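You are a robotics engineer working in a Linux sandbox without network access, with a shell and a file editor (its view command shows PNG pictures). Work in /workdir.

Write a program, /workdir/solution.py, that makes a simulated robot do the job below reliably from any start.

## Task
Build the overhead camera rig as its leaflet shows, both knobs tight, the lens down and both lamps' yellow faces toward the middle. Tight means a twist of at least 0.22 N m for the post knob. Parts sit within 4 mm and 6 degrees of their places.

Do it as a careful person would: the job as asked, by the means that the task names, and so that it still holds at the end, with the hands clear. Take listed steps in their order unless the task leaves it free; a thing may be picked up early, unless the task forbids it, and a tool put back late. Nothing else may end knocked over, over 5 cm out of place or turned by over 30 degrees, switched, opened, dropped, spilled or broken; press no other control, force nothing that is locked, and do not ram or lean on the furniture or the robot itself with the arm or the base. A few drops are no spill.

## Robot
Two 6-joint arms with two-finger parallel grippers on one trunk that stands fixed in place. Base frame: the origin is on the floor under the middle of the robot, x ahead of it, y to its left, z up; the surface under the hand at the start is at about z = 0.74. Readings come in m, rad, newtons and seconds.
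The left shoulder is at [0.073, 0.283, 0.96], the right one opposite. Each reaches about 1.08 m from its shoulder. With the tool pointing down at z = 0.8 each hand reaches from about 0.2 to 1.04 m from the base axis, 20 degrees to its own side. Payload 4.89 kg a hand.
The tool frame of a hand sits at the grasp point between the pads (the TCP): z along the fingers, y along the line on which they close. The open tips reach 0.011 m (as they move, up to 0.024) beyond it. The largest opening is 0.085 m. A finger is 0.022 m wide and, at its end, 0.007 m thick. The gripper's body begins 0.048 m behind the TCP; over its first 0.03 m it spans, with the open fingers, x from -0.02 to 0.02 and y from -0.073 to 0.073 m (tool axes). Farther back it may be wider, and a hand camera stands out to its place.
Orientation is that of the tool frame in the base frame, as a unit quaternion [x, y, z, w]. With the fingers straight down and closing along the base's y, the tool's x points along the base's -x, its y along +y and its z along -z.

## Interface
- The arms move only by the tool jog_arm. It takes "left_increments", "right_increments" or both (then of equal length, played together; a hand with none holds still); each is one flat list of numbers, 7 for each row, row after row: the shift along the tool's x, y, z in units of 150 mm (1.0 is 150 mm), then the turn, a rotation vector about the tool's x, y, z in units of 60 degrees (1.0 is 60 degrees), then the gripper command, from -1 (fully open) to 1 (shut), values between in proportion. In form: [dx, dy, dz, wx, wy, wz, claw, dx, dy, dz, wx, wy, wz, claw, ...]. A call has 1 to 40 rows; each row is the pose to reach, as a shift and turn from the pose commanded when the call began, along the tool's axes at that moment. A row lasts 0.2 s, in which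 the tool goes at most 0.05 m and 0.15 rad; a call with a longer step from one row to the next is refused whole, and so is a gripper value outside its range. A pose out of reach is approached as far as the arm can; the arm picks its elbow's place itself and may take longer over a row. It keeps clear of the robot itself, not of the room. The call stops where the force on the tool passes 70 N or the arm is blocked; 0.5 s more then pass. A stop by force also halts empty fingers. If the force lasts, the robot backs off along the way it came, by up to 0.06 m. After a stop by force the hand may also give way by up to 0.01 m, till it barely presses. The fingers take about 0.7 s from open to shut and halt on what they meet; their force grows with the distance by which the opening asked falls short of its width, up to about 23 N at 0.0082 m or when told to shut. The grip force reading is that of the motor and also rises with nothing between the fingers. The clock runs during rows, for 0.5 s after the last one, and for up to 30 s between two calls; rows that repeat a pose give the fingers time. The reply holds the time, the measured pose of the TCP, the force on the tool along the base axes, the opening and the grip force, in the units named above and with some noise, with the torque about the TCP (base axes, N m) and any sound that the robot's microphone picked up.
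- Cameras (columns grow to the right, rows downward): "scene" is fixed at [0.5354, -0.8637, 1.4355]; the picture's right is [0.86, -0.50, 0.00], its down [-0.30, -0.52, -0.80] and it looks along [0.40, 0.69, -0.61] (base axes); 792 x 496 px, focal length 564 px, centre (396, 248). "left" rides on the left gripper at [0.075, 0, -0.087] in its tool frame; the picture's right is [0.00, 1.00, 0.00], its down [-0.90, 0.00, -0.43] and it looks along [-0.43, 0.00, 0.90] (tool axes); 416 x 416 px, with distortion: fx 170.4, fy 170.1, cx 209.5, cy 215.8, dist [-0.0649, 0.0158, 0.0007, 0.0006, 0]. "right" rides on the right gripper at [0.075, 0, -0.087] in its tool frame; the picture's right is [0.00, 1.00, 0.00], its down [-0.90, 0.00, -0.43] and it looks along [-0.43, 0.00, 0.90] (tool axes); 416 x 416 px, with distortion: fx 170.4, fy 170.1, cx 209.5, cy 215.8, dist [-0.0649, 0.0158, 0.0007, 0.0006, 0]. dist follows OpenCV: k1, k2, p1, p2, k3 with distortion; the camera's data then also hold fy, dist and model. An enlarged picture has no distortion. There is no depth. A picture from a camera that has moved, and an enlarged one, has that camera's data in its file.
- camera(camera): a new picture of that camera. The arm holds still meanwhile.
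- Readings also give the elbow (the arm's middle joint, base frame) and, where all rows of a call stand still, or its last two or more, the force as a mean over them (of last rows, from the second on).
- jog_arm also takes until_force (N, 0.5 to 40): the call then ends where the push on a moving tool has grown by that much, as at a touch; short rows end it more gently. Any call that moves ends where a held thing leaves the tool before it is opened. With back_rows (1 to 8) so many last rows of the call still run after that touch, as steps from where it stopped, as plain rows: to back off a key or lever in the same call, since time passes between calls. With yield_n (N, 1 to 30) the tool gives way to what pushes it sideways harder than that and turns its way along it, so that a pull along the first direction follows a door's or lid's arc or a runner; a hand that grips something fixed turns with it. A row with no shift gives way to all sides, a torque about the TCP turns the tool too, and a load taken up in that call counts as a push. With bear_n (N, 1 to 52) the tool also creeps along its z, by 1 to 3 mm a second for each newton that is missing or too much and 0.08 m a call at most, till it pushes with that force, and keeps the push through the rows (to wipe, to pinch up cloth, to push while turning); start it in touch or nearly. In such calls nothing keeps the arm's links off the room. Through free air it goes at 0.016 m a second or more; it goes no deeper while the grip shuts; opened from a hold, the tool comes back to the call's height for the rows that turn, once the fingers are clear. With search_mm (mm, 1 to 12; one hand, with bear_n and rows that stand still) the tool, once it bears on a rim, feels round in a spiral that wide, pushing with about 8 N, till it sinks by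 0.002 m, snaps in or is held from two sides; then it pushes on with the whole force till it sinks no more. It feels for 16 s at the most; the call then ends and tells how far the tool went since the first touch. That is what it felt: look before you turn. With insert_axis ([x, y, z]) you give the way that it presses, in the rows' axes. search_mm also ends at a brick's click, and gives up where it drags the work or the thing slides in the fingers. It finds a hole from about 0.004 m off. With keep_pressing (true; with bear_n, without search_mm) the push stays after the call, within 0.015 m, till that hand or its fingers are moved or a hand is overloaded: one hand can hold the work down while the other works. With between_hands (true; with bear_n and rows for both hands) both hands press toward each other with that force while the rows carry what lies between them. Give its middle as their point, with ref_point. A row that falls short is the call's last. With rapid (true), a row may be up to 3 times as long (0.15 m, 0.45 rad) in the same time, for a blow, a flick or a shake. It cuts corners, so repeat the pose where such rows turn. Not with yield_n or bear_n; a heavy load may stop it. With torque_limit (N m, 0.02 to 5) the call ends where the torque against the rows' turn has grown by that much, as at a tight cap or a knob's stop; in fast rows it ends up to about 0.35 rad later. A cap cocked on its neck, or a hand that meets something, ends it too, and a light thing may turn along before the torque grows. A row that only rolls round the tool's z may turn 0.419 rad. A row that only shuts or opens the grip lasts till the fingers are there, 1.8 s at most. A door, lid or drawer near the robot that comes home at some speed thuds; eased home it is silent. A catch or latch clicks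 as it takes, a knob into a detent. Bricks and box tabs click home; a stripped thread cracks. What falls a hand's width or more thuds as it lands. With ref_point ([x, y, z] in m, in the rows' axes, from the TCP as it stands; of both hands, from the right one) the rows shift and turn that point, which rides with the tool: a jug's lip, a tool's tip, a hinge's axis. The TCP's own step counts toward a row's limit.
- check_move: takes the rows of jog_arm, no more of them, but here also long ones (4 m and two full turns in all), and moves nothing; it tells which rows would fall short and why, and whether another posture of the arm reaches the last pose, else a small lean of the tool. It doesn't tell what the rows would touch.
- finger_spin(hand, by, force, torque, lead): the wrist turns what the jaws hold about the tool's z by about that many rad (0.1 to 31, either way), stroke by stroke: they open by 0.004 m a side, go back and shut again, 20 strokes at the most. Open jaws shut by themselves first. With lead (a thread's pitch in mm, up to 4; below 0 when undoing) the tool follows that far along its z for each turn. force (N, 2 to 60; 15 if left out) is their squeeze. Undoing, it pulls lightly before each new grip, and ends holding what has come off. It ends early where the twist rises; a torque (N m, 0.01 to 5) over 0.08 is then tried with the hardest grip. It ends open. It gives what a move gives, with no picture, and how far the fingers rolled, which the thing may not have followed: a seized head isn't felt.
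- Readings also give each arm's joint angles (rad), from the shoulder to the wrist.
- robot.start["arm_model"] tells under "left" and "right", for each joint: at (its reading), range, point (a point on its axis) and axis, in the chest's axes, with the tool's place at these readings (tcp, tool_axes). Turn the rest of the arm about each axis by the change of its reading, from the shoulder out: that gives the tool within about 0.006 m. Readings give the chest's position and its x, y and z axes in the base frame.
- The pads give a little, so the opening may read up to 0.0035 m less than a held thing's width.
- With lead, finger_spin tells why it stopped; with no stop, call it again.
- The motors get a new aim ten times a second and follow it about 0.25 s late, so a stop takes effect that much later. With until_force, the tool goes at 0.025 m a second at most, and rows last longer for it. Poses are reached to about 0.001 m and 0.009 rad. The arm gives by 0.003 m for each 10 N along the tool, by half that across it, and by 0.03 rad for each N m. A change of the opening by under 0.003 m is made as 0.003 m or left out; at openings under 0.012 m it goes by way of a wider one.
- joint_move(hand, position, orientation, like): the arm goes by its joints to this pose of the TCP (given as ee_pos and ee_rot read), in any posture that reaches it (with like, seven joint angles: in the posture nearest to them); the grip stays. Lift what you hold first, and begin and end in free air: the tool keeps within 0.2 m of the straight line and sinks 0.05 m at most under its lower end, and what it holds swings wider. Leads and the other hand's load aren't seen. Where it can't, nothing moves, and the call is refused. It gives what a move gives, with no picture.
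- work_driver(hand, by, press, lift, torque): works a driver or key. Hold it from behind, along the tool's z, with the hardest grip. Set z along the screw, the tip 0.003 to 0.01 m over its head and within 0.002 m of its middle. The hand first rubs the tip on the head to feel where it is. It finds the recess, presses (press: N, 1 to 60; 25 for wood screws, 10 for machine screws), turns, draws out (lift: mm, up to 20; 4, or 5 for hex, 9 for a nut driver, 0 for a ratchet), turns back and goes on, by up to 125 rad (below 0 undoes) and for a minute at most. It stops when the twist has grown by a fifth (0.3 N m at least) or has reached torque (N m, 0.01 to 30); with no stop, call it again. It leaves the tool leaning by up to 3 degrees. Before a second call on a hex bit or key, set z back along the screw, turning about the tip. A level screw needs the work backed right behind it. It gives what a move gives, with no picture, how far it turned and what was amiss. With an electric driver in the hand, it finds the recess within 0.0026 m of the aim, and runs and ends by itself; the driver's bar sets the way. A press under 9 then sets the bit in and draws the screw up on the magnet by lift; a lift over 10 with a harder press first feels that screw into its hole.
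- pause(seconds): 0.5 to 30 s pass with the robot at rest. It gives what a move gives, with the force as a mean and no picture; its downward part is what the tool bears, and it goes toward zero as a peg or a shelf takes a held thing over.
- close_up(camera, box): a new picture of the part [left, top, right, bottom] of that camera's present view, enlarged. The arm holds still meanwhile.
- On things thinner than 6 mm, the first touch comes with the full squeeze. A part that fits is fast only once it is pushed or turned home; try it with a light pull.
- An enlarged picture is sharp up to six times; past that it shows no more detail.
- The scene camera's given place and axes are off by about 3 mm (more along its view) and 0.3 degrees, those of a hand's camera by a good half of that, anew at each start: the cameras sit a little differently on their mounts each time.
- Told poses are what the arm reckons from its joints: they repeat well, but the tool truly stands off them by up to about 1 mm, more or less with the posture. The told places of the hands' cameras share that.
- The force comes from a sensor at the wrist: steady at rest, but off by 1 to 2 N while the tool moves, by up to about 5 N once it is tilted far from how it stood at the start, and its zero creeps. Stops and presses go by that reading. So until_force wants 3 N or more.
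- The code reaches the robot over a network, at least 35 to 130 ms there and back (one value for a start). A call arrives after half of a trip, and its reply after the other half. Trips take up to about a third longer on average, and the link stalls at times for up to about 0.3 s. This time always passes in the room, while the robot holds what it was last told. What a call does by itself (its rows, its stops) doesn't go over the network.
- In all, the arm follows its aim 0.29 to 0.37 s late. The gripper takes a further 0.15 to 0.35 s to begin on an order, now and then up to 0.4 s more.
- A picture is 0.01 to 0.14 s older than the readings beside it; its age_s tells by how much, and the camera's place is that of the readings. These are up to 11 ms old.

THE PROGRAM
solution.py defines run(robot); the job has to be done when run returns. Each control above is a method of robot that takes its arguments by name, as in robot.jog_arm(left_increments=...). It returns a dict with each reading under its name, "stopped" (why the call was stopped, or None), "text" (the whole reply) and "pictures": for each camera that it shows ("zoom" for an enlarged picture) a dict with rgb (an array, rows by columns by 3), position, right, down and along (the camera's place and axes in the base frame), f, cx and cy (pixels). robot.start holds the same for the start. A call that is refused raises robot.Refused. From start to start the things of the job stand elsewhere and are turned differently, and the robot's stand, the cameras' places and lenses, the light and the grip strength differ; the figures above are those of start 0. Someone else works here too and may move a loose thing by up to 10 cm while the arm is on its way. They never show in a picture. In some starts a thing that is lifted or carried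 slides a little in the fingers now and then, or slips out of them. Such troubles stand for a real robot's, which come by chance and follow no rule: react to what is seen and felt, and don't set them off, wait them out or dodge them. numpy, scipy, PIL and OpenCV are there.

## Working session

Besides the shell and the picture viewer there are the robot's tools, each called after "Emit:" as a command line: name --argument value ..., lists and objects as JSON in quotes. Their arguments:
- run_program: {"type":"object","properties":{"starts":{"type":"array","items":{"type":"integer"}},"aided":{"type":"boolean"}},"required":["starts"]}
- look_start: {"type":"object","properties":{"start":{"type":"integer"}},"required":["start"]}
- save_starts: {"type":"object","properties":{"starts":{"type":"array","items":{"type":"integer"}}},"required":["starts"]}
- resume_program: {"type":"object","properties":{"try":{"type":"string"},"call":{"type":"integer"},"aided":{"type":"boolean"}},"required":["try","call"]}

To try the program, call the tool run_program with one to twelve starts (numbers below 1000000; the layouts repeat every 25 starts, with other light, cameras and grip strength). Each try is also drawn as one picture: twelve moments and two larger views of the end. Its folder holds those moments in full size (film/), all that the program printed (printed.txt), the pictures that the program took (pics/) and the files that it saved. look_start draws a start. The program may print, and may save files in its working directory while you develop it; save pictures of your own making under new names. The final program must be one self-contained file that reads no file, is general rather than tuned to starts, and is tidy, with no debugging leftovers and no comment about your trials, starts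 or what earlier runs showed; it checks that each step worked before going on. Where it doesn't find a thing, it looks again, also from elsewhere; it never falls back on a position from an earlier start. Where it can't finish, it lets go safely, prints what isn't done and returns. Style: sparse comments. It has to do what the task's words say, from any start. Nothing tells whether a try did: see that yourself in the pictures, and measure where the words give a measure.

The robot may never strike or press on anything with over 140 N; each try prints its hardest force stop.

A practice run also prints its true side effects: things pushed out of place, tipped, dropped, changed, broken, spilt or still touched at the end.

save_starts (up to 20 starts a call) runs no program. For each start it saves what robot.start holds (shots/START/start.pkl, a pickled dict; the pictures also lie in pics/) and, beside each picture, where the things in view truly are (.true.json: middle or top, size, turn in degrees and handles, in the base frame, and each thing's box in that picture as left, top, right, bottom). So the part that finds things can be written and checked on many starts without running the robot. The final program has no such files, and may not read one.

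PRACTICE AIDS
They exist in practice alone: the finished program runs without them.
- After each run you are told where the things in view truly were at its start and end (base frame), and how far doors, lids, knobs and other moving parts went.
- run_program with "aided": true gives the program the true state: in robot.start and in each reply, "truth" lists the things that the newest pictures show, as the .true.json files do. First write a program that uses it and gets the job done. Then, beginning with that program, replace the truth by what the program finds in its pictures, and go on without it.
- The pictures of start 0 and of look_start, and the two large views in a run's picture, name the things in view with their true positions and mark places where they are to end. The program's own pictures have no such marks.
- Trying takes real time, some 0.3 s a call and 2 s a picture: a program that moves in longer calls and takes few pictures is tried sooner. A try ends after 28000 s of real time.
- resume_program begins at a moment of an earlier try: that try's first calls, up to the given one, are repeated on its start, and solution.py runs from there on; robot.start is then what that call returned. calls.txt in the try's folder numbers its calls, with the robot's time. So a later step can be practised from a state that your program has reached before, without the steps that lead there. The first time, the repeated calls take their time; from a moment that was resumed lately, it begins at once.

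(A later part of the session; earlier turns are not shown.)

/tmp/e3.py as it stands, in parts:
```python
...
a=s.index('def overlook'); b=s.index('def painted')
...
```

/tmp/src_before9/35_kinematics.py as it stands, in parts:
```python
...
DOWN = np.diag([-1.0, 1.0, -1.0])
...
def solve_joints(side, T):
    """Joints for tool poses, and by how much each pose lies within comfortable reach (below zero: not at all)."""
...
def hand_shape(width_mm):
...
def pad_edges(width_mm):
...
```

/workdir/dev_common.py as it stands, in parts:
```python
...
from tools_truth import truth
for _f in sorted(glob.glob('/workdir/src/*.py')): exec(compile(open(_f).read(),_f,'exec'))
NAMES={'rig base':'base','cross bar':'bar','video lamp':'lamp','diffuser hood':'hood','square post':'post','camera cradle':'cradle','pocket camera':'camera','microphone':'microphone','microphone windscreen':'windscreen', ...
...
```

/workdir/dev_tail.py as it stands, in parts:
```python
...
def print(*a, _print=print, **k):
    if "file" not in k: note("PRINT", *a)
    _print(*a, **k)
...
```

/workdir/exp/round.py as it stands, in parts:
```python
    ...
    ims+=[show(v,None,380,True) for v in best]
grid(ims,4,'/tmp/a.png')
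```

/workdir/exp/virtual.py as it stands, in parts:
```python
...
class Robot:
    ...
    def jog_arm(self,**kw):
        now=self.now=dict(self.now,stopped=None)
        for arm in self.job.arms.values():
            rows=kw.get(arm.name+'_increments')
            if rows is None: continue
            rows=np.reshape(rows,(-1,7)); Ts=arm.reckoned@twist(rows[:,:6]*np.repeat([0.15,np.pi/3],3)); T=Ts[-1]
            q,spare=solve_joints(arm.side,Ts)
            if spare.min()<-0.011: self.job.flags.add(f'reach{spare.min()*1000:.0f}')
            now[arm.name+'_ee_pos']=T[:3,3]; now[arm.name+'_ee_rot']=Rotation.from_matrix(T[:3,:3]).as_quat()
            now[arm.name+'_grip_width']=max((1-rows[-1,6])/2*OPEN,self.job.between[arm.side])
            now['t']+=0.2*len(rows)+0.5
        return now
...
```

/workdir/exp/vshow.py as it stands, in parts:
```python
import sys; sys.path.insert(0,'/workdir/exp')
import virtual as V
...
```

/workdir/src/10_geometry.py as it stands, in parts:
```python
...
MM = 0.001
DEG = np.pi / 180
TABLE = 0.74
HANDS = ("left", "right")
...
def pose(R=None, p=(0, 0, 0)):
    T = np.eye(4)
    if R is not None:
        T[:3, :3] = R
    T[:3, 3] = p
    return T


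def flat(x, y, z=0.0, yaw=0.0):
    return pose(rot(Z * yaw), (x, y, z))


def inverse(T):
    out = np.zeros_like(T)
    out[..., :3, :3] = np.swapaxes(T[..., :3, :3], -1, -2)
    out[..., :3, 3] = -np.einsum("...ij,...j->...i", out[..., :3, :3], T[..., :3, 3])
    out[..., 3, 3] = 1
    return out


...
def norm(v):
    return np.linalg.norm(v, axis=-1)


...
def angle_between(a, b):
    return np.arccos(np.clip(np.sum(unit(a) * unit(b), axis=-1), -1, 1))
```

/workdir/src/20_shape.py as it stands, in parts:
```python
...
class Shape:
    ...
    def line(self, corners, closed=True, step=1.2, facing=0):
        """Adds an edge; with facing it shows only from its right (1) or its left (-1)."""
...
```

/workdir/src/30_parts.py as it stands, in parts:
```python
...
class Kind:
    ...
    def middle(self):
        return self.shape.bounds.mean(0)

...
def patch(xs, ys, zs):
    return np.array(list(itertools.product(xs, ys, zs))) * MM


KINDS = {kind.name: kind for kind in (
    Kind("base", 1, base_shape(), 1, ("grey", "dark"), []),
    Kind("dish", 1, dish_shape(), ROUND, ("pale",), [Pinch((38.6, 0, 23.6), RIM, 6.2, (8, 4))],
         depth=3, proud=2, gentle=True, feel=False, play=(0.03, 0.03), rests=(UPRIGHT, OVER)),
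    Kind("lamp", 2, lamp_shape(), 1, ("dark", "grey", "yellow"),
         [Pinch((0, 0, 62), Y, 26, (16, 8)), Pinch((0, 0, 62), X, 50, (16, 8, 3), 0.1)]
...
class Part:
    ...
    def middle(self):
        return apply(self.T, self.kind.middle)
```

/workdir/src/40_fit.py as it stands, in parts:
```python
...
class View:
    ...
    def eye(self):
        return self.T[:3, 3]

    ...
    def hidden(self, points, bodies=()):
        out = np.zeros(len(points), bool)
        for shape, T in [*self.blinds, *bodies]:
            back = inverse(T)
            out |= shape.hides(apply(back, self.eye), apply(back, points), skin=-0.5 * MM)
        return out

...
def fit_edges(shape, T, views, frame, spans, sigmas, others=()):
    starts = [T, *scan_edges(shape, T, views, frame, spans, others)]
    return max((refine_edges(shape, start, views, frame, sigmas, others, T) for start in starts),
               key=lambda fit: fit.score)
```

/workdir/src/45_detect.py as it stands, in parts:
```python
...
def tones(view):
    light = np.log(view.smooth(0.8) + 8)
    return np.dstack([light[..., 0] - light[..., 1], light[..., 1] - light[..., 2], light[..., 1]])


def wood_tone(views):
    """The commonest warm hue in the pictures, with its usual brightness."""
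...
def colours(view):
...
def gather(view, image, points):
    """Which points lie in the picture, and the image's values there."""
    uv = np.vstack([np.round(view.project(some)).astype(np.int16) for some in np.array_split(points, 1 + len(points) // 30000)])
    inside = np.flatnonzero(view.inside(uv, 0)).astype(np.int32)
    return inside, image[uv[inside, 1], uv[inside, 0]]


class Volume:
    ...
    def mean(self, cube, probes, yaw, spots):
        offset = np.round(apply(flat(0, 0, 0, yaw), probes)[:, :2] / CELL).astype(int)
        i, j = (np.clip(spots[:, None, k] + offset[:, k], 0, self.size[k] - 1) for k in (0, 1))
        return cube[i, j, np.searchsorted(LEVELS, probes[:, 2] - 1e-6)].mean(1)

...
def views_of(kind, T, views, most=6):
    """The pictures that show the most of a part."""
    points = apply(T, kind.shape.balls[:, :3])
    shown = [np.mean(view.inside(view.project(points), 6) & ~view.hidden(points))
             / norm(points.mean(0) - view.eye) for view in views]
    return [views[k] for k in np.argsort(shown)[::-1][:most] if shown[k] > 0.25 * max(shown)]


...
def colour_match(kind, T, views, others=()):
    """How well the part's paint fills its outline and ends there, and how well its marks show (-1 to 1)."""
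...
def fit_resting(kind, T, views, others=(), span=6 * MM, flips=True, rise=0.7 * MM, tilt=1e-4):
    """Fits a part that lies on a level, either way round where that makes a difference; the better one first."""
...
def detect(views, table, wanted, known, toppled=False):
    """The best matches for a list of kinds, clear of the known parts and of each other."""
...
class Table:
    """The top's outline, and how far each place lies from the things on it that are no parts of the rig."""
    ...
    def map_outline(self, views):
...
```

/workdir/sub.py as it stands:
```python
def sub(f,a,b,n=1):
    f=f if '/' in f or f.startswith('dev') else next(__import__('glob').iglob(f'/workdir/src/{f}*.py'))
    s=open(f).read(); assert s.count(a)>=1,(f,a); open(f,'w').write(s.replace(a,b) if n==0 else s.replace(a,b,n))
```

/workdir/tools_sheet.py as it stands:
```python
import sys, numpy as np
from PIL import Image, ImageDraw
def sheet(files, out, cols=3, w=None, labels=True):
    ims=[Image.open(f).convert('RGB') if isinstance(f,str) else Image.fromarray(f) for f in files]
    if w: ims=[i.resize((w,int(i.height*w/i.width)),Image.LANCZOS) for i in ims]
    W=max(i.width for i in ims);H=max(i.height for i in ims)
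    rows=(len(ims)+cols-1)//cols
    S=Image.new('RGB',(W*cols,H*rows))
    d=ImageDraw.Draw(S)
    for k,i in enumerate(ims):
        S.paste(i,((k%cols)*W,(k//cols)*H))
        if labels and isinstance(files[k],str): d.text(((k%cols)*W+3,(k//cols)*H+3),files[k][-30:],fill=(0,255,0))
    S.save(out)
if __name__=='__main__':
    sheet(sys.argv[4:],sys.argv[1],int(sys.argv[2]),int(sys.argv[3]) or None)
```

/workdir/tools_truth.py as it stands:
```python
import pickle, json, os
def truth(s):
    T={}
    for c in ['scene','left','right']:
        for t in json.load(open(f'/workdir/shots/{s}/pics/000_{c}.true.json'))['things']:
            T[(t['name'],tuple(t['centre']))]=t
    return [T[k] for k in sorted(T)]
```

```bash
cd /workdir && cat > exp/load_pics.py <<'E'
from dev_common import *
import json, os
def load_pics(run, first=0, last=10**6):
    """Views from a final-build run's pics: list of (number, View), mounts calibrated from the first picture of each arm."""
    d=f'/workdir/runs/{run}/pics/'
    def pic(name):
        p=json.load(open(d+name+'.json')); p['rgb']=cv2.imread(d+name+'.png')[...,::-1]; return p
    out=[]
    for f in sorted(glob.glob(d+'*_zoom.json')):
        n=int(os.path.basename(f).split('_')[0])
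        if first<=n<=last: out.append((n,pic(os.path.basename(f)[:-5])))
    return out,{h:pic('000_'+h) for h in HANDS}
def survey_views(run):
    pics,start=load_pics(run,0,60)
    pics=pics[:34]; V=[]
    for h,own in zip(('left','right'),(pics[:17],pics[17:34])):
        s=View(start[h],h)
        # start tool is vertical; the mount's told place is (0.075,0,-0.087)
        R=DOWN.T@s.told[:3,:3]
        told_mount=pose(R,(0.075,0,-0.087))
        v=View(own[0][1],h);T=v.told@inverse(told_mount)
        f=fit_edges(pad_edges(85.3),T,[v],T,[.007]*3+[0]*3,[.004]*3+[.001]*3)
        mount=inverse(f.T)@v.told if f.score>.45 else told_mount
        W=[]
        for n,p in own[1:]:
            v=View(p,h);T=v.told@inverse(told_mount);v.T=T@mount;v.blinds=[(hand_shape(85),T)];v.tool=T;W.append(v)
        w=wood_tone(W)
        for v in W: v.wood=w
        V+=W
    return V
PAL=np.array([[200,150,80],[255,0,0],[255,255,0],[0,0,255],[255,255,255],[128,128,128],[0,0,0]],np.uint8)
E
cat > /tmp/t.py <<'E'
import sys; sys.path[:0]=['/workdir','/workdir/exp']
from load_pics import *
V=survey_views('036_start110')
print([v.wood for v in V[::16]], np.exp(V[0].wood[2]), np.exp(V[-1].wood[2]))
T=flat(.858,-.068,TABLE,-91*DEG)
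k=KINDS['base']
B=views_of(k,T,V,6)
print([ (V.index(v),v.camera) for v in B])
print(colour_match(k,T,B))
p=fit_resting(k,T,B)
print([(q.score,q.T[:3,3]) for q in p])
rows=[np.hstack([v.rgb,PAL[colours(v)]]) for v in B]
rows=[cv2.resize(r,(600,300)) for r in rows]
while len(rows)<6: rows.append(rows[0]*0)
im=np.vstack([np.hstack(rows[i:i+2]) for i in (0,2,4)])
cv2.imwrite('/tmp/a.png',im[...,::-1])
table=Table();table.map_outline(V);print(table.front,table.back)
found=detect(V,table,[k for k in KINDS.values() for _ in range(k.count)],[])
for p in found: print(p.kind.name,round(p.score,2),p.middle)
E
python3 /tmp/t.py 2>&1 | tail -30
```

```text
[array([0.26, 0.4 , 4.72], dtype=float32), array([0.23, 0.2 , 4.85], dtype=float32)] 112.43115 127.38387
[(8, 'left'), (25, 'right'), (14, 'left'), (31, 'right'), (19, 'right'), (12, 'left')]
(np.float64(0.5549271353672129), np.float64(0.6265751211631664), np.float64(0.0))
[(np.float64(0.24173068595468075), array([ 0.86, -0.07,  0.74])), (np.float64(0.08322540153637785), array([ 0.86, -0.07,  0.74]))]
0.53 1.3300000000000007
bar 0.47 [ 0.72 -0.04  0.75]
cradle 0.49 [ 1.03 -0.14  0.75]
hood 0.75 [0.88 0.3  0.76]
hood 0.72 [0.74 0.19 0.76]
post 0.68 [0.72 0.36 0.75]
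post 0.61 [0.75 0.28 0.75]
lamp 0.66 [0.92 0.18 0.78]
knob 0.39 [ 0.93 -0.34  0.75]
microphone 0.25 [ 1.01 -0.37  0.77]
```

View /tmp/a.png

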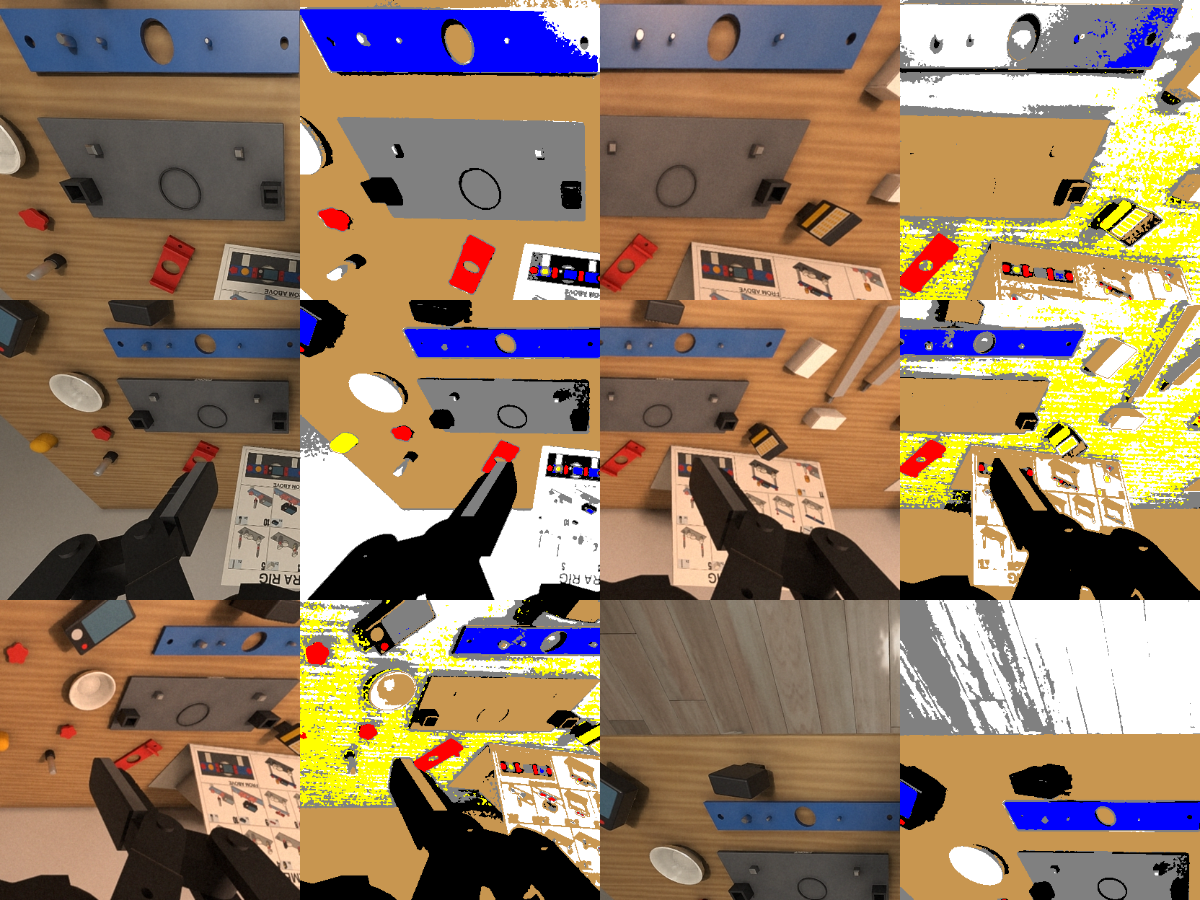

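```bash
cd /workdir && cat > /tmp/e.py <<'E'
from sub import sub
sub('45','''    """The commonest warm hue in the pictures, with its usual brightness."""
    pixels = np.vstack([tones(view)[::4, ::4].reshape(-1, 3) for view in views])
    pixels = pixels[(pixels[:, 0] + pixels[:, 1] > 0.38) & (pixels[:, 2] > 3.8)]
    for spread in (0.2, 0.1, 0.05):
''','''    """The commonest hue on the near part of the table, with its usual brightness."""
    spots = patch(np.arange(620, 1000, 5), np.arange(-500, 500, 5), [TABLE / MM])
    pixels = np.vstack([gather(view, tones(view), spots[~view.hidden(spots)])[1] for view in views])
    for spread in (0.2, 0.1, 0.05):
''')
E
PYTHONPATH=. python3 /tmp/e.py; grep -n "def patch" -A4 src/*.py
cat > /tmp/t.py <<'E'
import sys; sys.path[:0]=['/workdir','/workdir/exp']
from load_pics import *
def old(views):
    pixels = np.vstack([tones(view)[::4, ::4].reshape(-1, 3) for view in views])
    pixels = pixels[(pixels[:, 0] + pixels[:, 1] > 0.38) & (pixels[:, 2] > 3.8)]
    for spread in (0.2, 0.1, 0.05):
        pixels = pixels[norm(pixels[:, :2] - np.median(pixels[:, :2], axis=0)) < spread]
    return np.median(pixels, axis=0)
spots = patch(np.arange(620, 1000, 5), np.arange(-500, 500, 5), [TABLE / MM])
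runs=[os.path.basename(r) for r in sorted(glob.glob('/workdir/runs/03[0-6]_*')+glob.glob('/workdir/runs/02[678]_*'))]
out=[]
for r in runs[int(sys.argv[1])::2]:
    try: V=survey_views(r)
    except Exception as e: print(r,'ERR',e); continue
    for W in (V[:16],V[16:]):
        share=np.mean(np.concatenate([gather(v,colours(v),spots[~v.hidden(spots)])[1] for v in W])==0)
        out.append((r,W[0].camera,*W[0].wood,*(W[0].wood-old(W)),share))
pickle.dump(out,open(f'/tmp/w{sys.argv[1]}.pkl','wb'))
E
export OMP_NUM_THREADS=1; (python3 /tmp/t.py 0 & python3 /tmp/t.py 1; wait) 2>&1 | tail -5
python3 - <<'E'
import pickle,numpy as np
np.set_printoptions(precision=3,suppress=True,linewidth=200)
o=pickle.load(open('/tmp/w0.pkl','rb'))+pickle.load(open('/tmp/w1.pkl','rb'))
A=np.array([r[2:] for r in o]);print(len(A));print(np.percentile(A,[0,2,10,50,90,98,100],axis=0))
for k in np.argsort(A[:,-1])[:5]: print(o[k][:2],A[k])
for k in np.argsort(-np.abs(A[:,3:5]).max(1))[:5]: print(o[k][:2],A[k])
E
```

```text
src/30_parts.py:140:def patch(xs, ys, zs):
src/30_parts.py-141-    return np.array(list(itertools.product(xs, ys, zs))) * MM
src/30_parts.py-142-
src/30_parts.py-143-
src/30_parts.py-144-KINDS = {kind.name: kind for kind in (
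182
[[ 0.157  0.347  4.63  -0.005 -0.002 -0.054  0.562]
 [ 0.183  0.356  4.66  -0.005 -0.001 -0.002  0.569]
 [ 0.21   0.371  4.712 -0.004  0.     0.004  0.596]
 [ 0.247  0.4    4.816  0.001  0.003  0.018  0.636]
 [ 0.276  0.427  4.897  0.003  0.007  0.039  0.686]
 [ 0.306  0.448  4.951  0.004  0.008  0.054  0.723]
 [ 0.414  0.499  5.038  0.184  0.296  0.059  0.735]]
('035_start206', 'right') [ 0.247  0.396  4.775 -0.004 -0.002  0.045  0.562]
('028_start56', 'right') [ 0.255  0.399  4.879 -0.004 -0.001  0.041  0.566]
('031_start6', 'right') [ 0.256  0.4    4.858 -0.005 -0.002  0.052  0.566]
('026_start31', 'right') [ 0.247  0.41   4.766 -0.004 -0.001  0.033  0.567]
('032_start18', 'right') [ 0.213  0.381  4.849 -0.004 -0.001  0.046  0.57 ]
('036_start110', 'right') [ 0.414  0.499  4.794  0.184  0.296 -0.054  0.605]
('028_start51', 'left') [0.243 0.411 4.877 0.002 0.008 0.023 0.676]
('033_start43', 'left') [0.21  0.358 4.799 0.003 0.008 0.008 0.659]
('031_start1', 'left') [0.256 0.391 4.9   0.002 0.008 0.008 0.678]
('032_start18', 'left') [0.26  0.407 4.89  0.003 0.008 0.002 0.658]
```

```bash
cd /workdir && cat > /tmp/t.py <<'E'
import sys; sys.path[:0]=['/workdir','/workdir/exp']
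from load_pics import *
V=survey_views('036_start110')
table=Table();table.map_outline(V);print(table.front,table.back)
found=detect(V,table,[k for k in KINDS.values() for _ in range(k.count)],[])
print(len(found),[(p.kind.name,round(float(p.score),2),*np.round(p.middle[:2],3).tolist()) for p in found])
E
python3 /tmp/t.py 2>&1 | tail -5; ls shots | head -30; ls shots/0 shots/0/pics
```

```text
0.5900000000000001 1.2900000000000007
15 [('base', 0.69, 0.858, -0.068), ('bar', 0.61, 0.715, -0.043), ('camera', 0.73, 0.671, -0.341), ('dish', 0.63, 0.806, -0.315), ('cradle', 0.65, 1.032, -0.143), ('knob', 0.62, 0.925, -0.339), ('knob', 0.53, 0.733, -0.463), ('windscreen', 0.52, 0.953, -0.495), ('hood', 0.75, 0.88, 0.3), ('hood', 0.71, 0.739, 0.187), ('post', 0.68, 0.718, 0.36), ('post', 0.6, 0.746, 0.281), ('lamp', 0.82, 0.923, 0.176), ('lamp', 0.55, 0.646, -0.104), ('microphone', 0.5, 1.014, -0.37)]
0
1
10
11
2
3
4
5
6
7
8
9
shots/0:
pics
start.pkl

shots/0/pics:
000_left.json
000_left.png
000_left.true.json
000_right.json
000_right.png
000_right.true.json
000_scene.json
000_scene.png
000_scene.true.json
```

Emit:
save_starts --starts '[1000,1001,1002,1003,1004,1005,1006,1007,1008,1009,1010,1011,1012,1013,1014,1015,1016,1017,1018,1019]'

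```text
shots/1000: start.pkl, pics/000_scene.true.json, pics/000_right.true.json, pics/000_left.true.json
shots/1001: start.pkl, pics/000_scene.true.json, pics/000_right.true.json, pics/000_left.true.json
shots/1002: start.pkl, pics/000_scene.true.json, pics/000_right.true.json, pics/000_left.true.json
shots/1003: start.pkl, pics/000_scene.true.json, pics/000_right.true.json, pics/000_left.true.json
shots/1004: start.pkl, pics/000_scene.true.json, pics/000_right.true.json, pics/000_left.true.json
shots/1005: start.pkl, pics/000_scene.true.json, pics/000_right.true.json, pics/000_left.true.json
shots/1006: start.pkl, pics/000_scene.true.json, pics/000_right.true.json, pics/000_left.true.json
shots/1007: start.pkl, pics/000_scene.true.json, pics/000_right.true.json, pics/000_left.true.json
shots/1008: start.pkl, pics/000_scene.true.json, pics/000_right.true.json, pics/000_left.true.json
shots/1009: start.pkl, pics/000_scene.true.json, pics/000_right.true.json, pics/000_left.true.json
shots/1010: start.pkl, pics/000_scene.true.json, pics/000_right.true.json, pics/000_left.true.json
shots/1011: start.pkl, pics/000_scene.true.json, pics/000_right.true.json, pics/000_left.true.json
shots/1012: start.pkl, pics/000_scene.true.json, pics/000_right.true.json, pics/000_left.true.json
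shots/1013: start.pkl, pics/000_scene.true.json, pics/000_right.true.json, pics/000_left.true.json
shots/1014: start.pkl, pics/000_scene.true.json, pics/000_right.true.json, pics/000_left.true.json
shots/1015: start.pkl, pics/000_scene.true.json, pics/000_right.true.json, pics/000_left.true.json
shots/1016: start.pkl, pics/000_scene.true.json, pics/000_right.true.json, pics/000_left.true.json
shots/1017: start.pkl, pics/000_scene.true.json, pics/000_right.true.json, pics/000_left.true.json
shots/1018: start.pkl, pics/000_scene.true.json, pics/000_right.true.json, pics/000_left.true.json
shots/1019: start.pkl, pics/000_scene.true.json, pics/000_right.true.json, pics/000_left.true.json
```

Emit:
save_starts --starts '[1020,1021,1022,1023,1024,1025,1026,1027,1028,1029,1030,1031,1032,1033,1034,1035,1036,1037,1038,1039]'

```text
shots/1020: start.pkl, pics/000_scene.true.json, pics/000_right.true.json, pics/000_left.true.json
shots/1021: start.pkl, pics/000_scene.true.json, pics/000_right.true.json, pics/000_left.true.json
shots/1022: start.pkl, pics/000_scene.true.json, pics/000_right.true.json, pics/000_left.true.json
shots/1023: start.pkl, pics/000_scene.true.json, pics/000_right.true.json, pics/000_left.true.json
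shots/1024: start.pkl, pics/000_scene.true.json, pics/000_right.true.json, pics/000_left.true.json
shots/1025: start.pkl, pics/000_scene.true.json, pics/000_right.true.json, pics/000_left.true.json
shots/1026: start.pkl, pics/000_scene.true.json, pics/000_right.true.json, pics/000_left.true.json
shots/1027: start.pkl, pics/000_scene.true.json, pics/000_right.true.json, pics/000_left.true.json
shots/1028: start.pkl, pics/000_scene.true.json, pics/000_right.true.json, pics/000_left.true.json
shots/1029: start.pkl, pics/000_scene.true.json, pics/000_right.true.json, pics/000_left.true.json
shots/1030: start.pkl, pics/000_scene.true.json, pics/000_right.true.json, pics/000_left.true.json
shots/1031: start.pkl, pics/000_scene.true.json, pics/000_right.true.json, pics/000_left.true.json
shots/1032: start.pkl, pics/000_scene.true.json, pics/000_right.true.json, pics/000_left.true.json
shots/1033: start.pkl, pics/000_scene.true.json, pics/000_right.true.json, pics/000_left.true.json
shots/1034: start.pkl, pics/000_scene.true.json, pics/000_right.true.json, pics/000_left.true.json
shots/1035: start.pkl, pics/000_scene.true.json, pics/000_right.true.json, pics/000_left.true.json
shots/1036: start.pkl, pics/000_scene.true.json, pics/000_right.true.json, pics/000_left.true.json
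shots/1037: start.pkl, pics/000_scene.true.json, pics/000_right.true.json, pics/000_left.true.json
shots/1038: start.pkl, pics/000_scene.true.json, pics/000_right.true.json, pics/000_left.true.json
shots/1039: start.pkl, pics/000_scene.true.json, pics/000_right.true.json, pics/000_left.true.json
```

Emit:
save_starts --starts '[1040,1041,1042,1043,1044,1045,1046,1047,1048,1049,1050,1051,1052,1053,1054,1055,1056,1057,1058,1059]'

```text
shots/1040: start.pkl, pics/000_scene.true.json, pics/000_right.true.json, pics/000_left.true.json
shots/1041: start.pkl, pics/000_scene.true.json, pics/000_right.true.json, pics/000_left.true.json
shots/1042: start.pkl, pics/000_scene.true.json, pics/000_right.true.json, pics/000_left.true.json
shots/1043: start.pkl, pics/000_scene.true.json, pics/000_right.true.json, pics/000_left.true.json
shots/1044: start.pkl, pics/000_scene.true.json, pics/000_right.true.json, pics/000_left.true.json
shots/1045: start.pkl, pics/000_scene.true.json, pics/000_right.true.json, pics/000_left.true.json
shots/1046: start.pkl, pics/000_scene.true.json, pics/000_right.true.json, pics/000_left.true.json
shots/1047: start.pkl, pics/000_scene.true.json, pics/000_right.true.json, pics/000_left.true.json
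shots/1048: start.pkl, pics/000_scene.true.json, pics/000_right.true.json, pics/000_left.true.json
shots/1049: start.pkl, pics/000_scene.true.json, pics/000_right.true.json, pics/000_left.true.json
shots/1050: start.pkl, pics/000_scene.true.json, pics/000_right.true.json, pics/000_left.true.json
shots/1051: start.pkl, pics/000_scene.true.json, pics/000_right.true.json, pics/000_left.true.json
shots/1052: start.pkl, pics/000_scene.true.json, pics/000_right.true.json, pics/000_left.true.json
shots/1053: start.pkl, pics/000_scene.true.json, pics/000_right.true.json, pics/000_left.true.json
shots/1054: start.pkl, pics/000_scene.true.json, pics/000_right.true.json, pics/000_left.true.json
shots/1055: start.pkl, pics/000_scene.true.json, pics/000_right.true.json, pics/000_left.true.json
shots/1056: start.pkl, pics/000_scene.true.json, pics/000_right.true.json, pics/000_left.true.json
shots/1057: start.pkl, pics/000_scene.true.json, pics/000_right.true.json, pics/000_left.true.json
shots/1058: start.pkl, pics/000_scene.true.json, pics/000_right.true.json, pics/000_left.true.json
shots/1059: start.pkl, pics/000_scene.true.json, pics/000_right.true.json, pics/000_left.true.json
```

Emit:
save_starts --starts '[1060,1061,1062,1063,1064,1065,1066,1067,1068,1069,1070,1071,1072,1073,1074,1075,1076,1077,1078,1079]'

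```text
shots/1060: start.pkl, pics/000_scene.true.json, pics/000_right.true.json, pics/000_left.true.json
shots/1061: start.pkl, pics/000_scene.true.json, pics/000_right.true.json, pics/000_left.true.json
shots/1062: start.pkl, pics/000_scene.true.json, pics/000_right.true.json, pics/000_left.true.json
shots/1063: start.pkl, pics/000_scene.true.json, pics/000_right.true.json, pics/000_left.true.json
shots/1064: start.pkl, pics/000_scene.true.json, pics/000_right.true.json, pics/000_left.true.json
shots/1065: start.pkl, pics/000_scene.true.json, pics/000_right.true.json, pics/000_left.true.json
shots/1066: start.pkl, pics/000_scene.true.json, pics/000_right.true.json, pics/000_left.true.json
shots/1067: start.pkl, pics/000_scene.true.json, pics/000_right.true.json, pics/000_left.true.json
shots/1068: start.pkl, pics/000_scene.true.json, pics/000_right.true.json, pics/000_left.true.json
shots/1069: start.pkl, pics/000_scene.true.json, pics/000_right.true.json, pics/000_left.true.json
shots/1070: start.pkl, pics/000_scene.true.json, pics/000_right.true.json, pics/000_left.true.json
shots/1071: start.pkl, pics/000_scene.true.json, pics/000_right.true.json, pics/000_left.true.json
shots/1072: start.pkl, pics/000_scene.true.json, pics/000_right.true.json, pics/000_left.true.json
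shots/1073: start.pkl, pics/000_scene.true.json, pics/000_right.true.json, pics/000_left.true.json
shots/1074: start.pkl, pics/000_scene.true.json, pics/000_right.true.json, pics/000_left.true.json
shots/1075: start.pkl, pics/000_scene.true.json, pics/000_right.true.json, pics/000_left.true.json
shots/1076: start.pkl, pics/000_scene.true.json, pics/000_right.true.json, pics/000_left.true.json
shots/1077: start.pkl, pics/000_scene.true.json, pics/000_right.true.json, pics/000_left.true.json
shots/1078: start.pkl, pics/000_scene.true.json, pics/000_right.true.json, pics/000_left.true.json
shots/1079: start.pkl, pics/000_scene.true.json, pics/000_right.true.json, pics/000_left.true.json
```

Emit:
save_starts --starts '[1080,1081,1082,1083,1084,1085,1086,1087,1088,1089,1090,1091,1092,1093,1094,1095,1096,1097,1098,1099]'

```text
shots/1080: start.pkl, pics/000_scene.true.json, pics/000_right.true.json, pics/000_left.true.json
shots/1081: start.pkl, pics/000_scene.true.json, pics/000_right.true.json, pics/000_left.true.json
shots/1082: start.pkl, pics/000_scene.true.json, pics/000_right.true.json, pics/000_left.true.json
shots/1083: start.pkl, pics/000_scene.true.json, pics/000_right.true.json, pics/000_left.true.json
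shots/1084: start.pkl, pics/000_scene.true.json, pics/000_right.true.json, pics/000_left.true.json
shots/1085: start.pkl, pics/000_scene.true.json, pics/000_right.true.json, pics/000_left.true.json
shots/1086: start.pkl, pics/000_scene.true.json, pics/000_right.true.json, pics/000_left.true.json
shots/1087: start.pkl, pics/000_scene.true.json, pics/000_right.true.json, pics/000_left.true.json
shots/1088: start.pkl, pics/000_scene.true.json, pics/000_right.true.json, pics/000_left.true.json
shots/1089: start.pkl, pics/000_scene.true.json, pics/000_right.true.json, pics/000_left.true.json
shots/1090: start.pkl, pics/000_scene.true.json, pics/000_right.true.json, pics/000_left.true.json
shots/1091: start.pkl, pics/000_scene.true.json, pics/000_right.true.json, pics/000_left.true.json
shots/1092: start.pkl, pics/000_scene.true.json, pics/000_right.true.json, pics/000_left.true.json
shots/1093: start.pkl, pics/000_scene.true.json, pics/000_right.true.json, pics/000_left.true.json
shots/1094: start.pkl, pics/000_scene.true.json, pics/000_right.true.json, pics/000_left.true.json
shots/1095: start.pkl, pics/000_scene.true.json, pics/000_right.true.json, pics/000_left.true.json
shots/1096: start.pkl, pics/000_scene.true.json, pics/000_right.true.json, pics/000_left.true.json
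shots/1097: start.pkl, pics/000_scene.true.json, pics/000_right.true.json, pics/000_left.true.json
shots/1098: start.pkl, pics/000_scene.true.json, pics/000_right.true.json, pics/000_left.true.json
shots/1099: start.pkl, pics/000_scene.true.json, pics/000_right.true.json, pics/000_left.true.json
```

```bash
cd /workdir
cat > exp/cams.py <<'E'
import sys; sys.path[:0]=['/workdir','/workdir/exp']
from load_pics import *
rows=[];ims={}
def measure(p,h):
    v=View(p,h); w=wood_tone([v])
    g=v.rgb.astype(np.float32).mean(2)
    # grain: residual in the smoothest fifth of mid-tone pixels ; sharpness: ratio of fine to coarse gradient at the strongest edges
    r=g-cv2.medianBlur(g,5); loc=cv2.blur(np.abs(cv2.Sobel(cv2.GaussianBlur(g,(0,0),2),cv2.CV_32F,1,0))+np.abs(cv2.Sobel(cv2.GaussianBlur(g,(0,0),2),cv2.CV_32F,0,1)),(7,7))
    m=(loc<np.percentile(loc,20)); grain=r[m].std()
    def grad(s):
        b=cv2.GaussianBlur(g,(0,0),s) if s else g
        return np.hypot(cv2.Sobel(b,cv2.CV_32F,1,0),cv2.Sobel(b,cv2.CV_32F,0,1))
    a,b=grad(0),grad(2); k=b>np.percentile(b,97)
    sharp=np.percentile(a[k],90)/np.percentile(b[k],90)
    return [*w,grain,sharp]
def tool(S,h): return pose(Rotation.from_quat(S[h+'_ee_rot']).as_matrix(),S[h+'_ee_pos'])
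for s in range(1000,1100):
    S=pickle.load(open(f'/workdir/shots/{s}/start.pkl','rb'))
    for h in HANDS:
        rows.append([s,h=='right',*measure(S['pictures'][h],h),*S['chest position'],*tool(S,h)[:3,3]]); ims[s,h=='right']=S['pictures'][h]['rgb']
A=np.array(rows,float);np.set_printoptions(precision=3,suppress=True,linewidth=200)
print(np.percentile(A[:,2:],[0,2,10,50,90,98,100],axis=0))
pick=[]
for c,name in zip(range(2,7),('red','yellow','light','grain','sharp')):
    o=np.argsort(A[:,c]); print(name,'low',[(int(A[k,0]),int(A[k,1]),round(A[k,c],2)) for k in o[:3]],'high',[(int(A[k,0]),int(A[k,1]),round(A[k,c],2)) for k in o[::-1][:3]])
    pick+=[o[0],o[-1]]
t=[]
for k in pick:
    im=ims[int(A[k,0]),bool(A[k,1])].copy(); cv2.putText(im,f'{int(A[k,0])} {int(A[k,1])}',(5,20),0,.7,(0,255,0),2); t.append(cv2.resize(im,(300,300)))
cv2.imwrite('/tmp/a.png',np.vstack([np.hstack(t[0::2]),np.hstack(t[1::2])])[...,::-1])
E
python3 exp/cams.py 2>&1 | sed 's/np.float64//g' | tail -20
```

```text
[[ 0.037  0.073  3.88   0.875  1.695 -0.    -0.     0.96   0.396 -0.602  0.979]
 [ 0.137  0.331  4.855  1.019  1.722 -0.    -0.     0.96   0.497 -0.402  0.982]
 [ 0.199  0.362  4.935  1.295  1.854 -0.    -0.     0.96   0.526 -0.309  0.994]
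 [ 0.232  0.395  5.041  2.129  2.266  0.     0.     0.96   0.603  0.02   1.04 ]
 [ 0.261  0.424  5.143  2.8    2.631  0.     0.     0.96   0.674  0.34   1.077]
 [ 0.278  0.438  5.218  3.135  2.751  0.     0.     0.96   0.711  0.383  1.086]
 [ 0.291  0.482  5.295  3.392  2.825  0.     0.     0.96   0.727  0.428  1.124]]
red low [(1034, 1, (0.04)), (1053, 1, (0.06)), (1084, 0, (0.08))] high [(1026, 0, (0.29)), (1046, 0, (0.29)), (1047, 0, (0.28))]
yellow low [(1053, 1, (0.07)), (1034, 1, (0.09)), (1046, 1, (0.1))] high [(1026, 0, (0.48)), (1046, 0, (0.44)), (1070, 0, (0.44))]
light low [(1046, 1, (3.88)), (1034, 1, (3.92)), (1053, 1, (4.05))] high [(1069, 1, (5.29)), (1031, 1, (5.23)), (1081, 1, (5.22))]
grain low [(1090, 1, (0.87)), (1058, 1, (0.96)), (1053, 0, (0.99))] high [(1051, 0, (3.39)), (1071, 0, (3.23)), (1016, 0, (3.16))]
sharp low [(1084, 1, (1.7)), (1078, 1, (1.7)), (1039, 1, (1.7))] high [(1035, 0, (2.83)), (1086, 0, (2.81)), (1010, 0, (2.78))]
```

View /tmp/a.png

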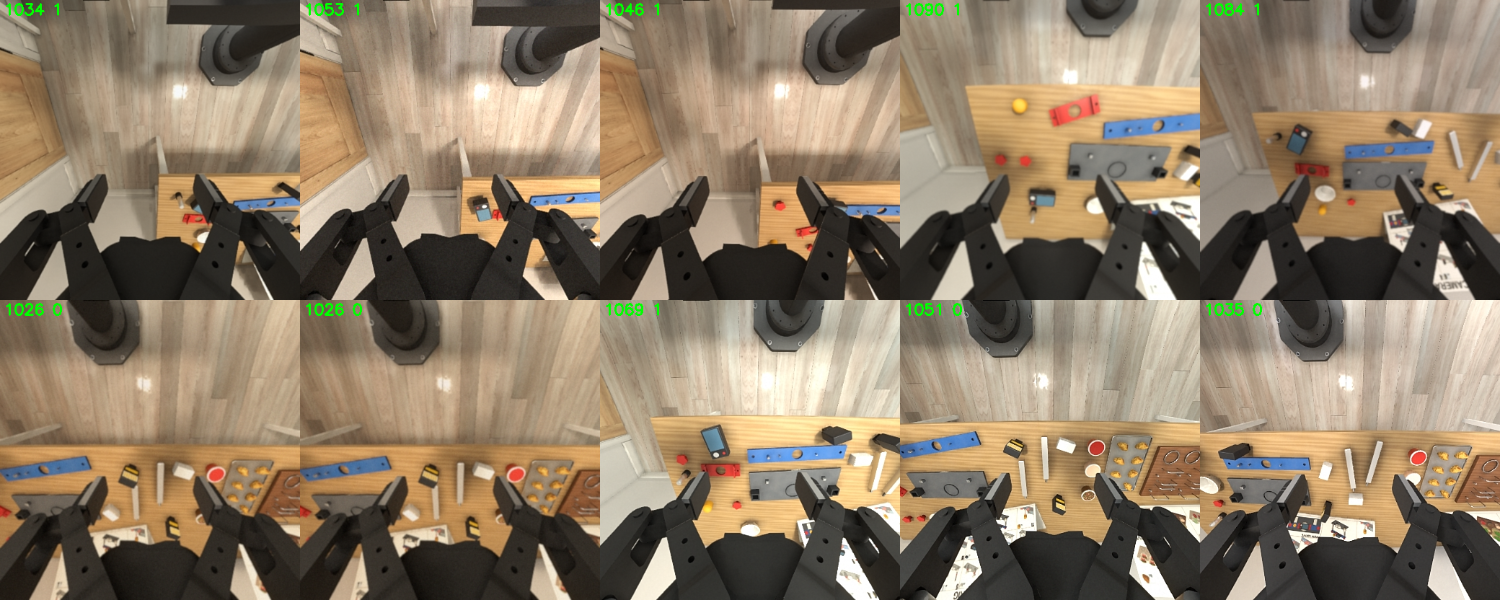

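```bash
cd /workdir && cat > /tmp/t.py <<'E'
import sys; sys.path[:0]=['/workdir','/workdir/exp']
from load_pics import *
np.set_printoptions(precision=3,suppress=True,linewidth=200)
pics,start=load_pics('036_start110')
for h in HANDS: print(h,'start',wood_tone([View(start[h],h)]))
sc=cv2.imread('/workdir/runs/036_start110/pics/000_scene.png')
grp=[]
spots = patch(np.arange(620, 1000, 5), np.arange(-500, 500, 5), [TABLE / MM])
last=None;line=[]
for n,p in pics[:150]:
    v=View(p,'x'); px=gather(v,tones(v),spots)[1]
    px=px[px[:,2]>4.2]
    if len(px)>1500:
        px=px[px[:,0]+px[:,1]>np.percentile(px[:,0]+px[:,1],50)]
        line.append(f"{n}:y{v.eye[1]:+.1f} {np.median(px[:,0]):.2f},{np.median(px[:,1]):.2f},{np.median(px[:,2]):.2f}")
print(' | '.join(line[::3]))
bad=0
for s in range(1000,1100):
    S=pickle.load(open(f'/workdir/shots/{s}/start.pkl','rb'))
    for h,side in (('left',1),('right',-1)):
        T=pose(Rotation.from_quat(S[h+'_ee_rot']).as_matrix(),S[h+'_ee_pos'])
        q=solve_joints(side,T)[0]; d=np.abs(q-np.array(S[h+'_joint angles'])[[0,1,3,4,5,6]] if len(q)==6 else q-S[h+'_joint angles']).max()
        if d>.02 or angle_between(T[:3,2],-Z)>.05 or abs(S[h+'_grip_width']-.0853)>.001: bad+=1; print(s,h,d,T[:3,3],q,S[h+'_joint angles']) if bad<4 else 0
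print('odd',bad)
E
python3 /tmp/t.py 2>&1 | tail -12 | cut -c1-1500; cat src/35_kinematics.py | head -60
```

```text
left start [0.248 0.41  4.907]
right start [0.393 0.489 5.   ]
6:y+0.4 0.25,0.43,4.93 | 13:y+0.4 0.26,0.41,4.77 | 19:y+0.1 0.26,0.40,4.67 | 24:y+0.1 0.28,0.42,4.64 | 27:y+0.1 0.26,0.42,4.79 | 37:y-0.5 0.42,0.51,4.79 | 45:y-0.2 0.43,0.51,4.67 | 48:y-0.2 0.41,0.50,4.91 | 53:y-0.2 0.43,0.52,4.57 | 62:y+0.5 0.26,0.43,4.80 | 72:y+0.2 0.25,0.39,4.53 | 77:y+0.2 0.27,0.41,4.66 | 80:y+0.2 0.26,0.42,4.75 | 88:y-0.4 0.44,0.53,4.61 | 95:y-0.4 0.41,0.50,4.90 | 99:y-0.1 0.42,0.50,4.48 | 104:y-0.1 0.40,0.50,5.00 | 118:y+0.4 0.26,0.42,4.79 | 121:y+0.4 0.26,0.42,4.72 | 126:y+0.4 0.28,0.42,4.66 | 131:y+0.1 0.29,0.44,4.54 | 136:y+0.1 0.28,0.43,4.61 | 146:y-0.5 0.43,0.52,4.70 | 155:y-0.2 0.41,0.49,4.77 | 160:y-0.2 0.41,0.49,4.88 | 169:y-0.1 0.41,0.50,4.81 | 176:y+0.0 0.42,0.50,4.62 | 191:y+0.4 0.26,0.42,4.80 | 199:y+0.1 0.27,0.41,4.70 | 202:y+0.1 0.26,0.42,4.58 | 206:y+0.1 0.28,0.43,4.66 | 216:y-0.5 0.42,0.51,4.75 | 223:y-0.2 0.43,0.52,4.64 | 226:y-0.2 0.42,0.51,4.83 | 230:y-0.2 0.43,0.52,4.67 | 248:y+0.5 0.26,0.43,4.80 | 257:y+0.2 0.25,0.39,4.60
1000 left 1.932 [0.541 0.286 1.004] [0.    0.035 1.897 0.    0.    0.   ] [0.0, 0.035, 0.0, 1.897, 1.932, 1.571, 0.0]
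1000 right 1.8785387644334692 [ 0.541 -0.147  1.019] [0.27  0.147 1.733 0.002 0.001 0.27 ] [0.271, 0.148, 0.0, 1.731, 1.881, 1.571, 0.271]
1001 left 1.885 [0.584 0.403 1.021] [0.225 0.081 1.804 0.    0.    0.225] [-0.225, 0.08, 0.0, 1.805, 1.885, 1.571, -0.225]
odd 200


# ---------------------------------------------------------------- the arm's build
# Joints: heading, shoulder, elbow, then the tool's pitch, sideways lean and roll.

UPPER, FORE, OFFSET, WRIST, TOOL = 0.425, 0.392, 0.134, 0.1, 0.242
LONGEST = 0.804
OPEN = 0.085
DOWN = np.diag([-1.0, 1.0, -1.0])


def shoulder(side):
    return np.array([0.06, side * 0.42, 0.96])


def heading_axes(heading):
    c, s = np.cos(heading), np.sin(heading)
    return np.stack([c, s, 0 * c], axis=-1), np.stack([-s, c, 0 * c], axis=-1)


def solve_joints(side, T):
    """Joints for tool poses, and by how much each pose lies within comfortable reach (below zero: not at all)."""
    x, z = T[..., :3, 0], T[..., :3, 2]
    wrist = T[..., :3, 3] - TOOL * z - shoulder(side)
    out = np.sqrt(np.maximum(wrist[..., 0] ** 2 + wrist[..., 1] ** 2 - OFFSET ** 2, 1e-6))
    heading = np.arctan2(wrist[..., 1], wrist[..., 0]) + side * np.arctan2(OFFSET, out)
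    ahead, left = heading_axes(heading)
    lean = np.arcsin(np.clip(np.sum(z * left, axis=-1), -1, 1))
    pitch = np.arctan2(np.sum(z * ahead, axis=-1), -z[..., 2])
    back = -np.cos(pitch)[..., None] * ahead - np.sin(pitch)[..., None] * Z
    roll = np.arctan2(np.sum(x * np.cross(z, back), axis=-1), np.sum(x * back, axis=-1))
    far, high = out - WRIST * np.cos(pitch), wrist[..., 2] - WRIST * np.sin(pitch)
    span = np.hypot(far, high)
    elbow = np.arccos(np.clip((span ** 2 - UPPER ** 2 - FORE ** 2) / (2 * UPPER * FORE), -1, 1))
    lift = np.arctan2(far, high) - np.arctan2(FORE * np.sin(elbow), UPPER + FORE * np.cos(elbow))
    spare = np.min([LONGEST - span, span - 0.25, far - 0.1, 0.2 * (168 * DEG - np.abs(roll)),
                    0.2 * (65 * DEG - np.abs(lean)), 0.2 * (pitch + 70 * DEG), 0.2 * (100 * DEG - pitch)], axis=0)
    return np.stack([heading, lift, elbow, pitch, lean, roll], axis=-1), spare


def forward(side, q):
    """Tool poses, and balls that cover the links behind the gripper."""
    ahead, left = heading_axes(q[..., 0])
    _, lift, elbow, pitch, lean, roll = np.moveaxis(q[..., None], -2, 0)
    first = shoulder(side) + UPPER * (np.sin(lift) * ahead + np.cos(lift) * Z)
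    second = first + FORE * (np.sin(lift + elbow) * ahead + np.cos(lift + elbow) * Z)
    link = np.cos(pitch) * ahead + np.sin(pitch) * Z
    z = np.cos(lean) * (np.sin(pitch) * ahead - np.cos(pitch) * Z) + np.sin(lean) * left
    x = -np.cos(roll) * link - np.sin(roll) * np.cross(z, link)
    third = second - side * OFFSET * left
    wrist = third + WRIST * link
    T = np.zeros(q.shape[:-1] + (4, 4))
    T[..., :3, :] = np.stack([x, np.cross(z, x), z, wrist + TOOL * z], axis=-1)
    T[..., 3, 3] = 1
    centres = [first + (second - first) * t for t in (0, 0.3, 0.5, 0.7, 0.85)]
    centres += [second + side * left * d for d in (0.025, -0.025, -0.08)]
    centres += [third + link * d for d in (-0.025, 0.03)] + [wrist + z * d for d in (-0.025, 0.02, 0.06)]
    return T, np.stack(centres, axis=-2)
```

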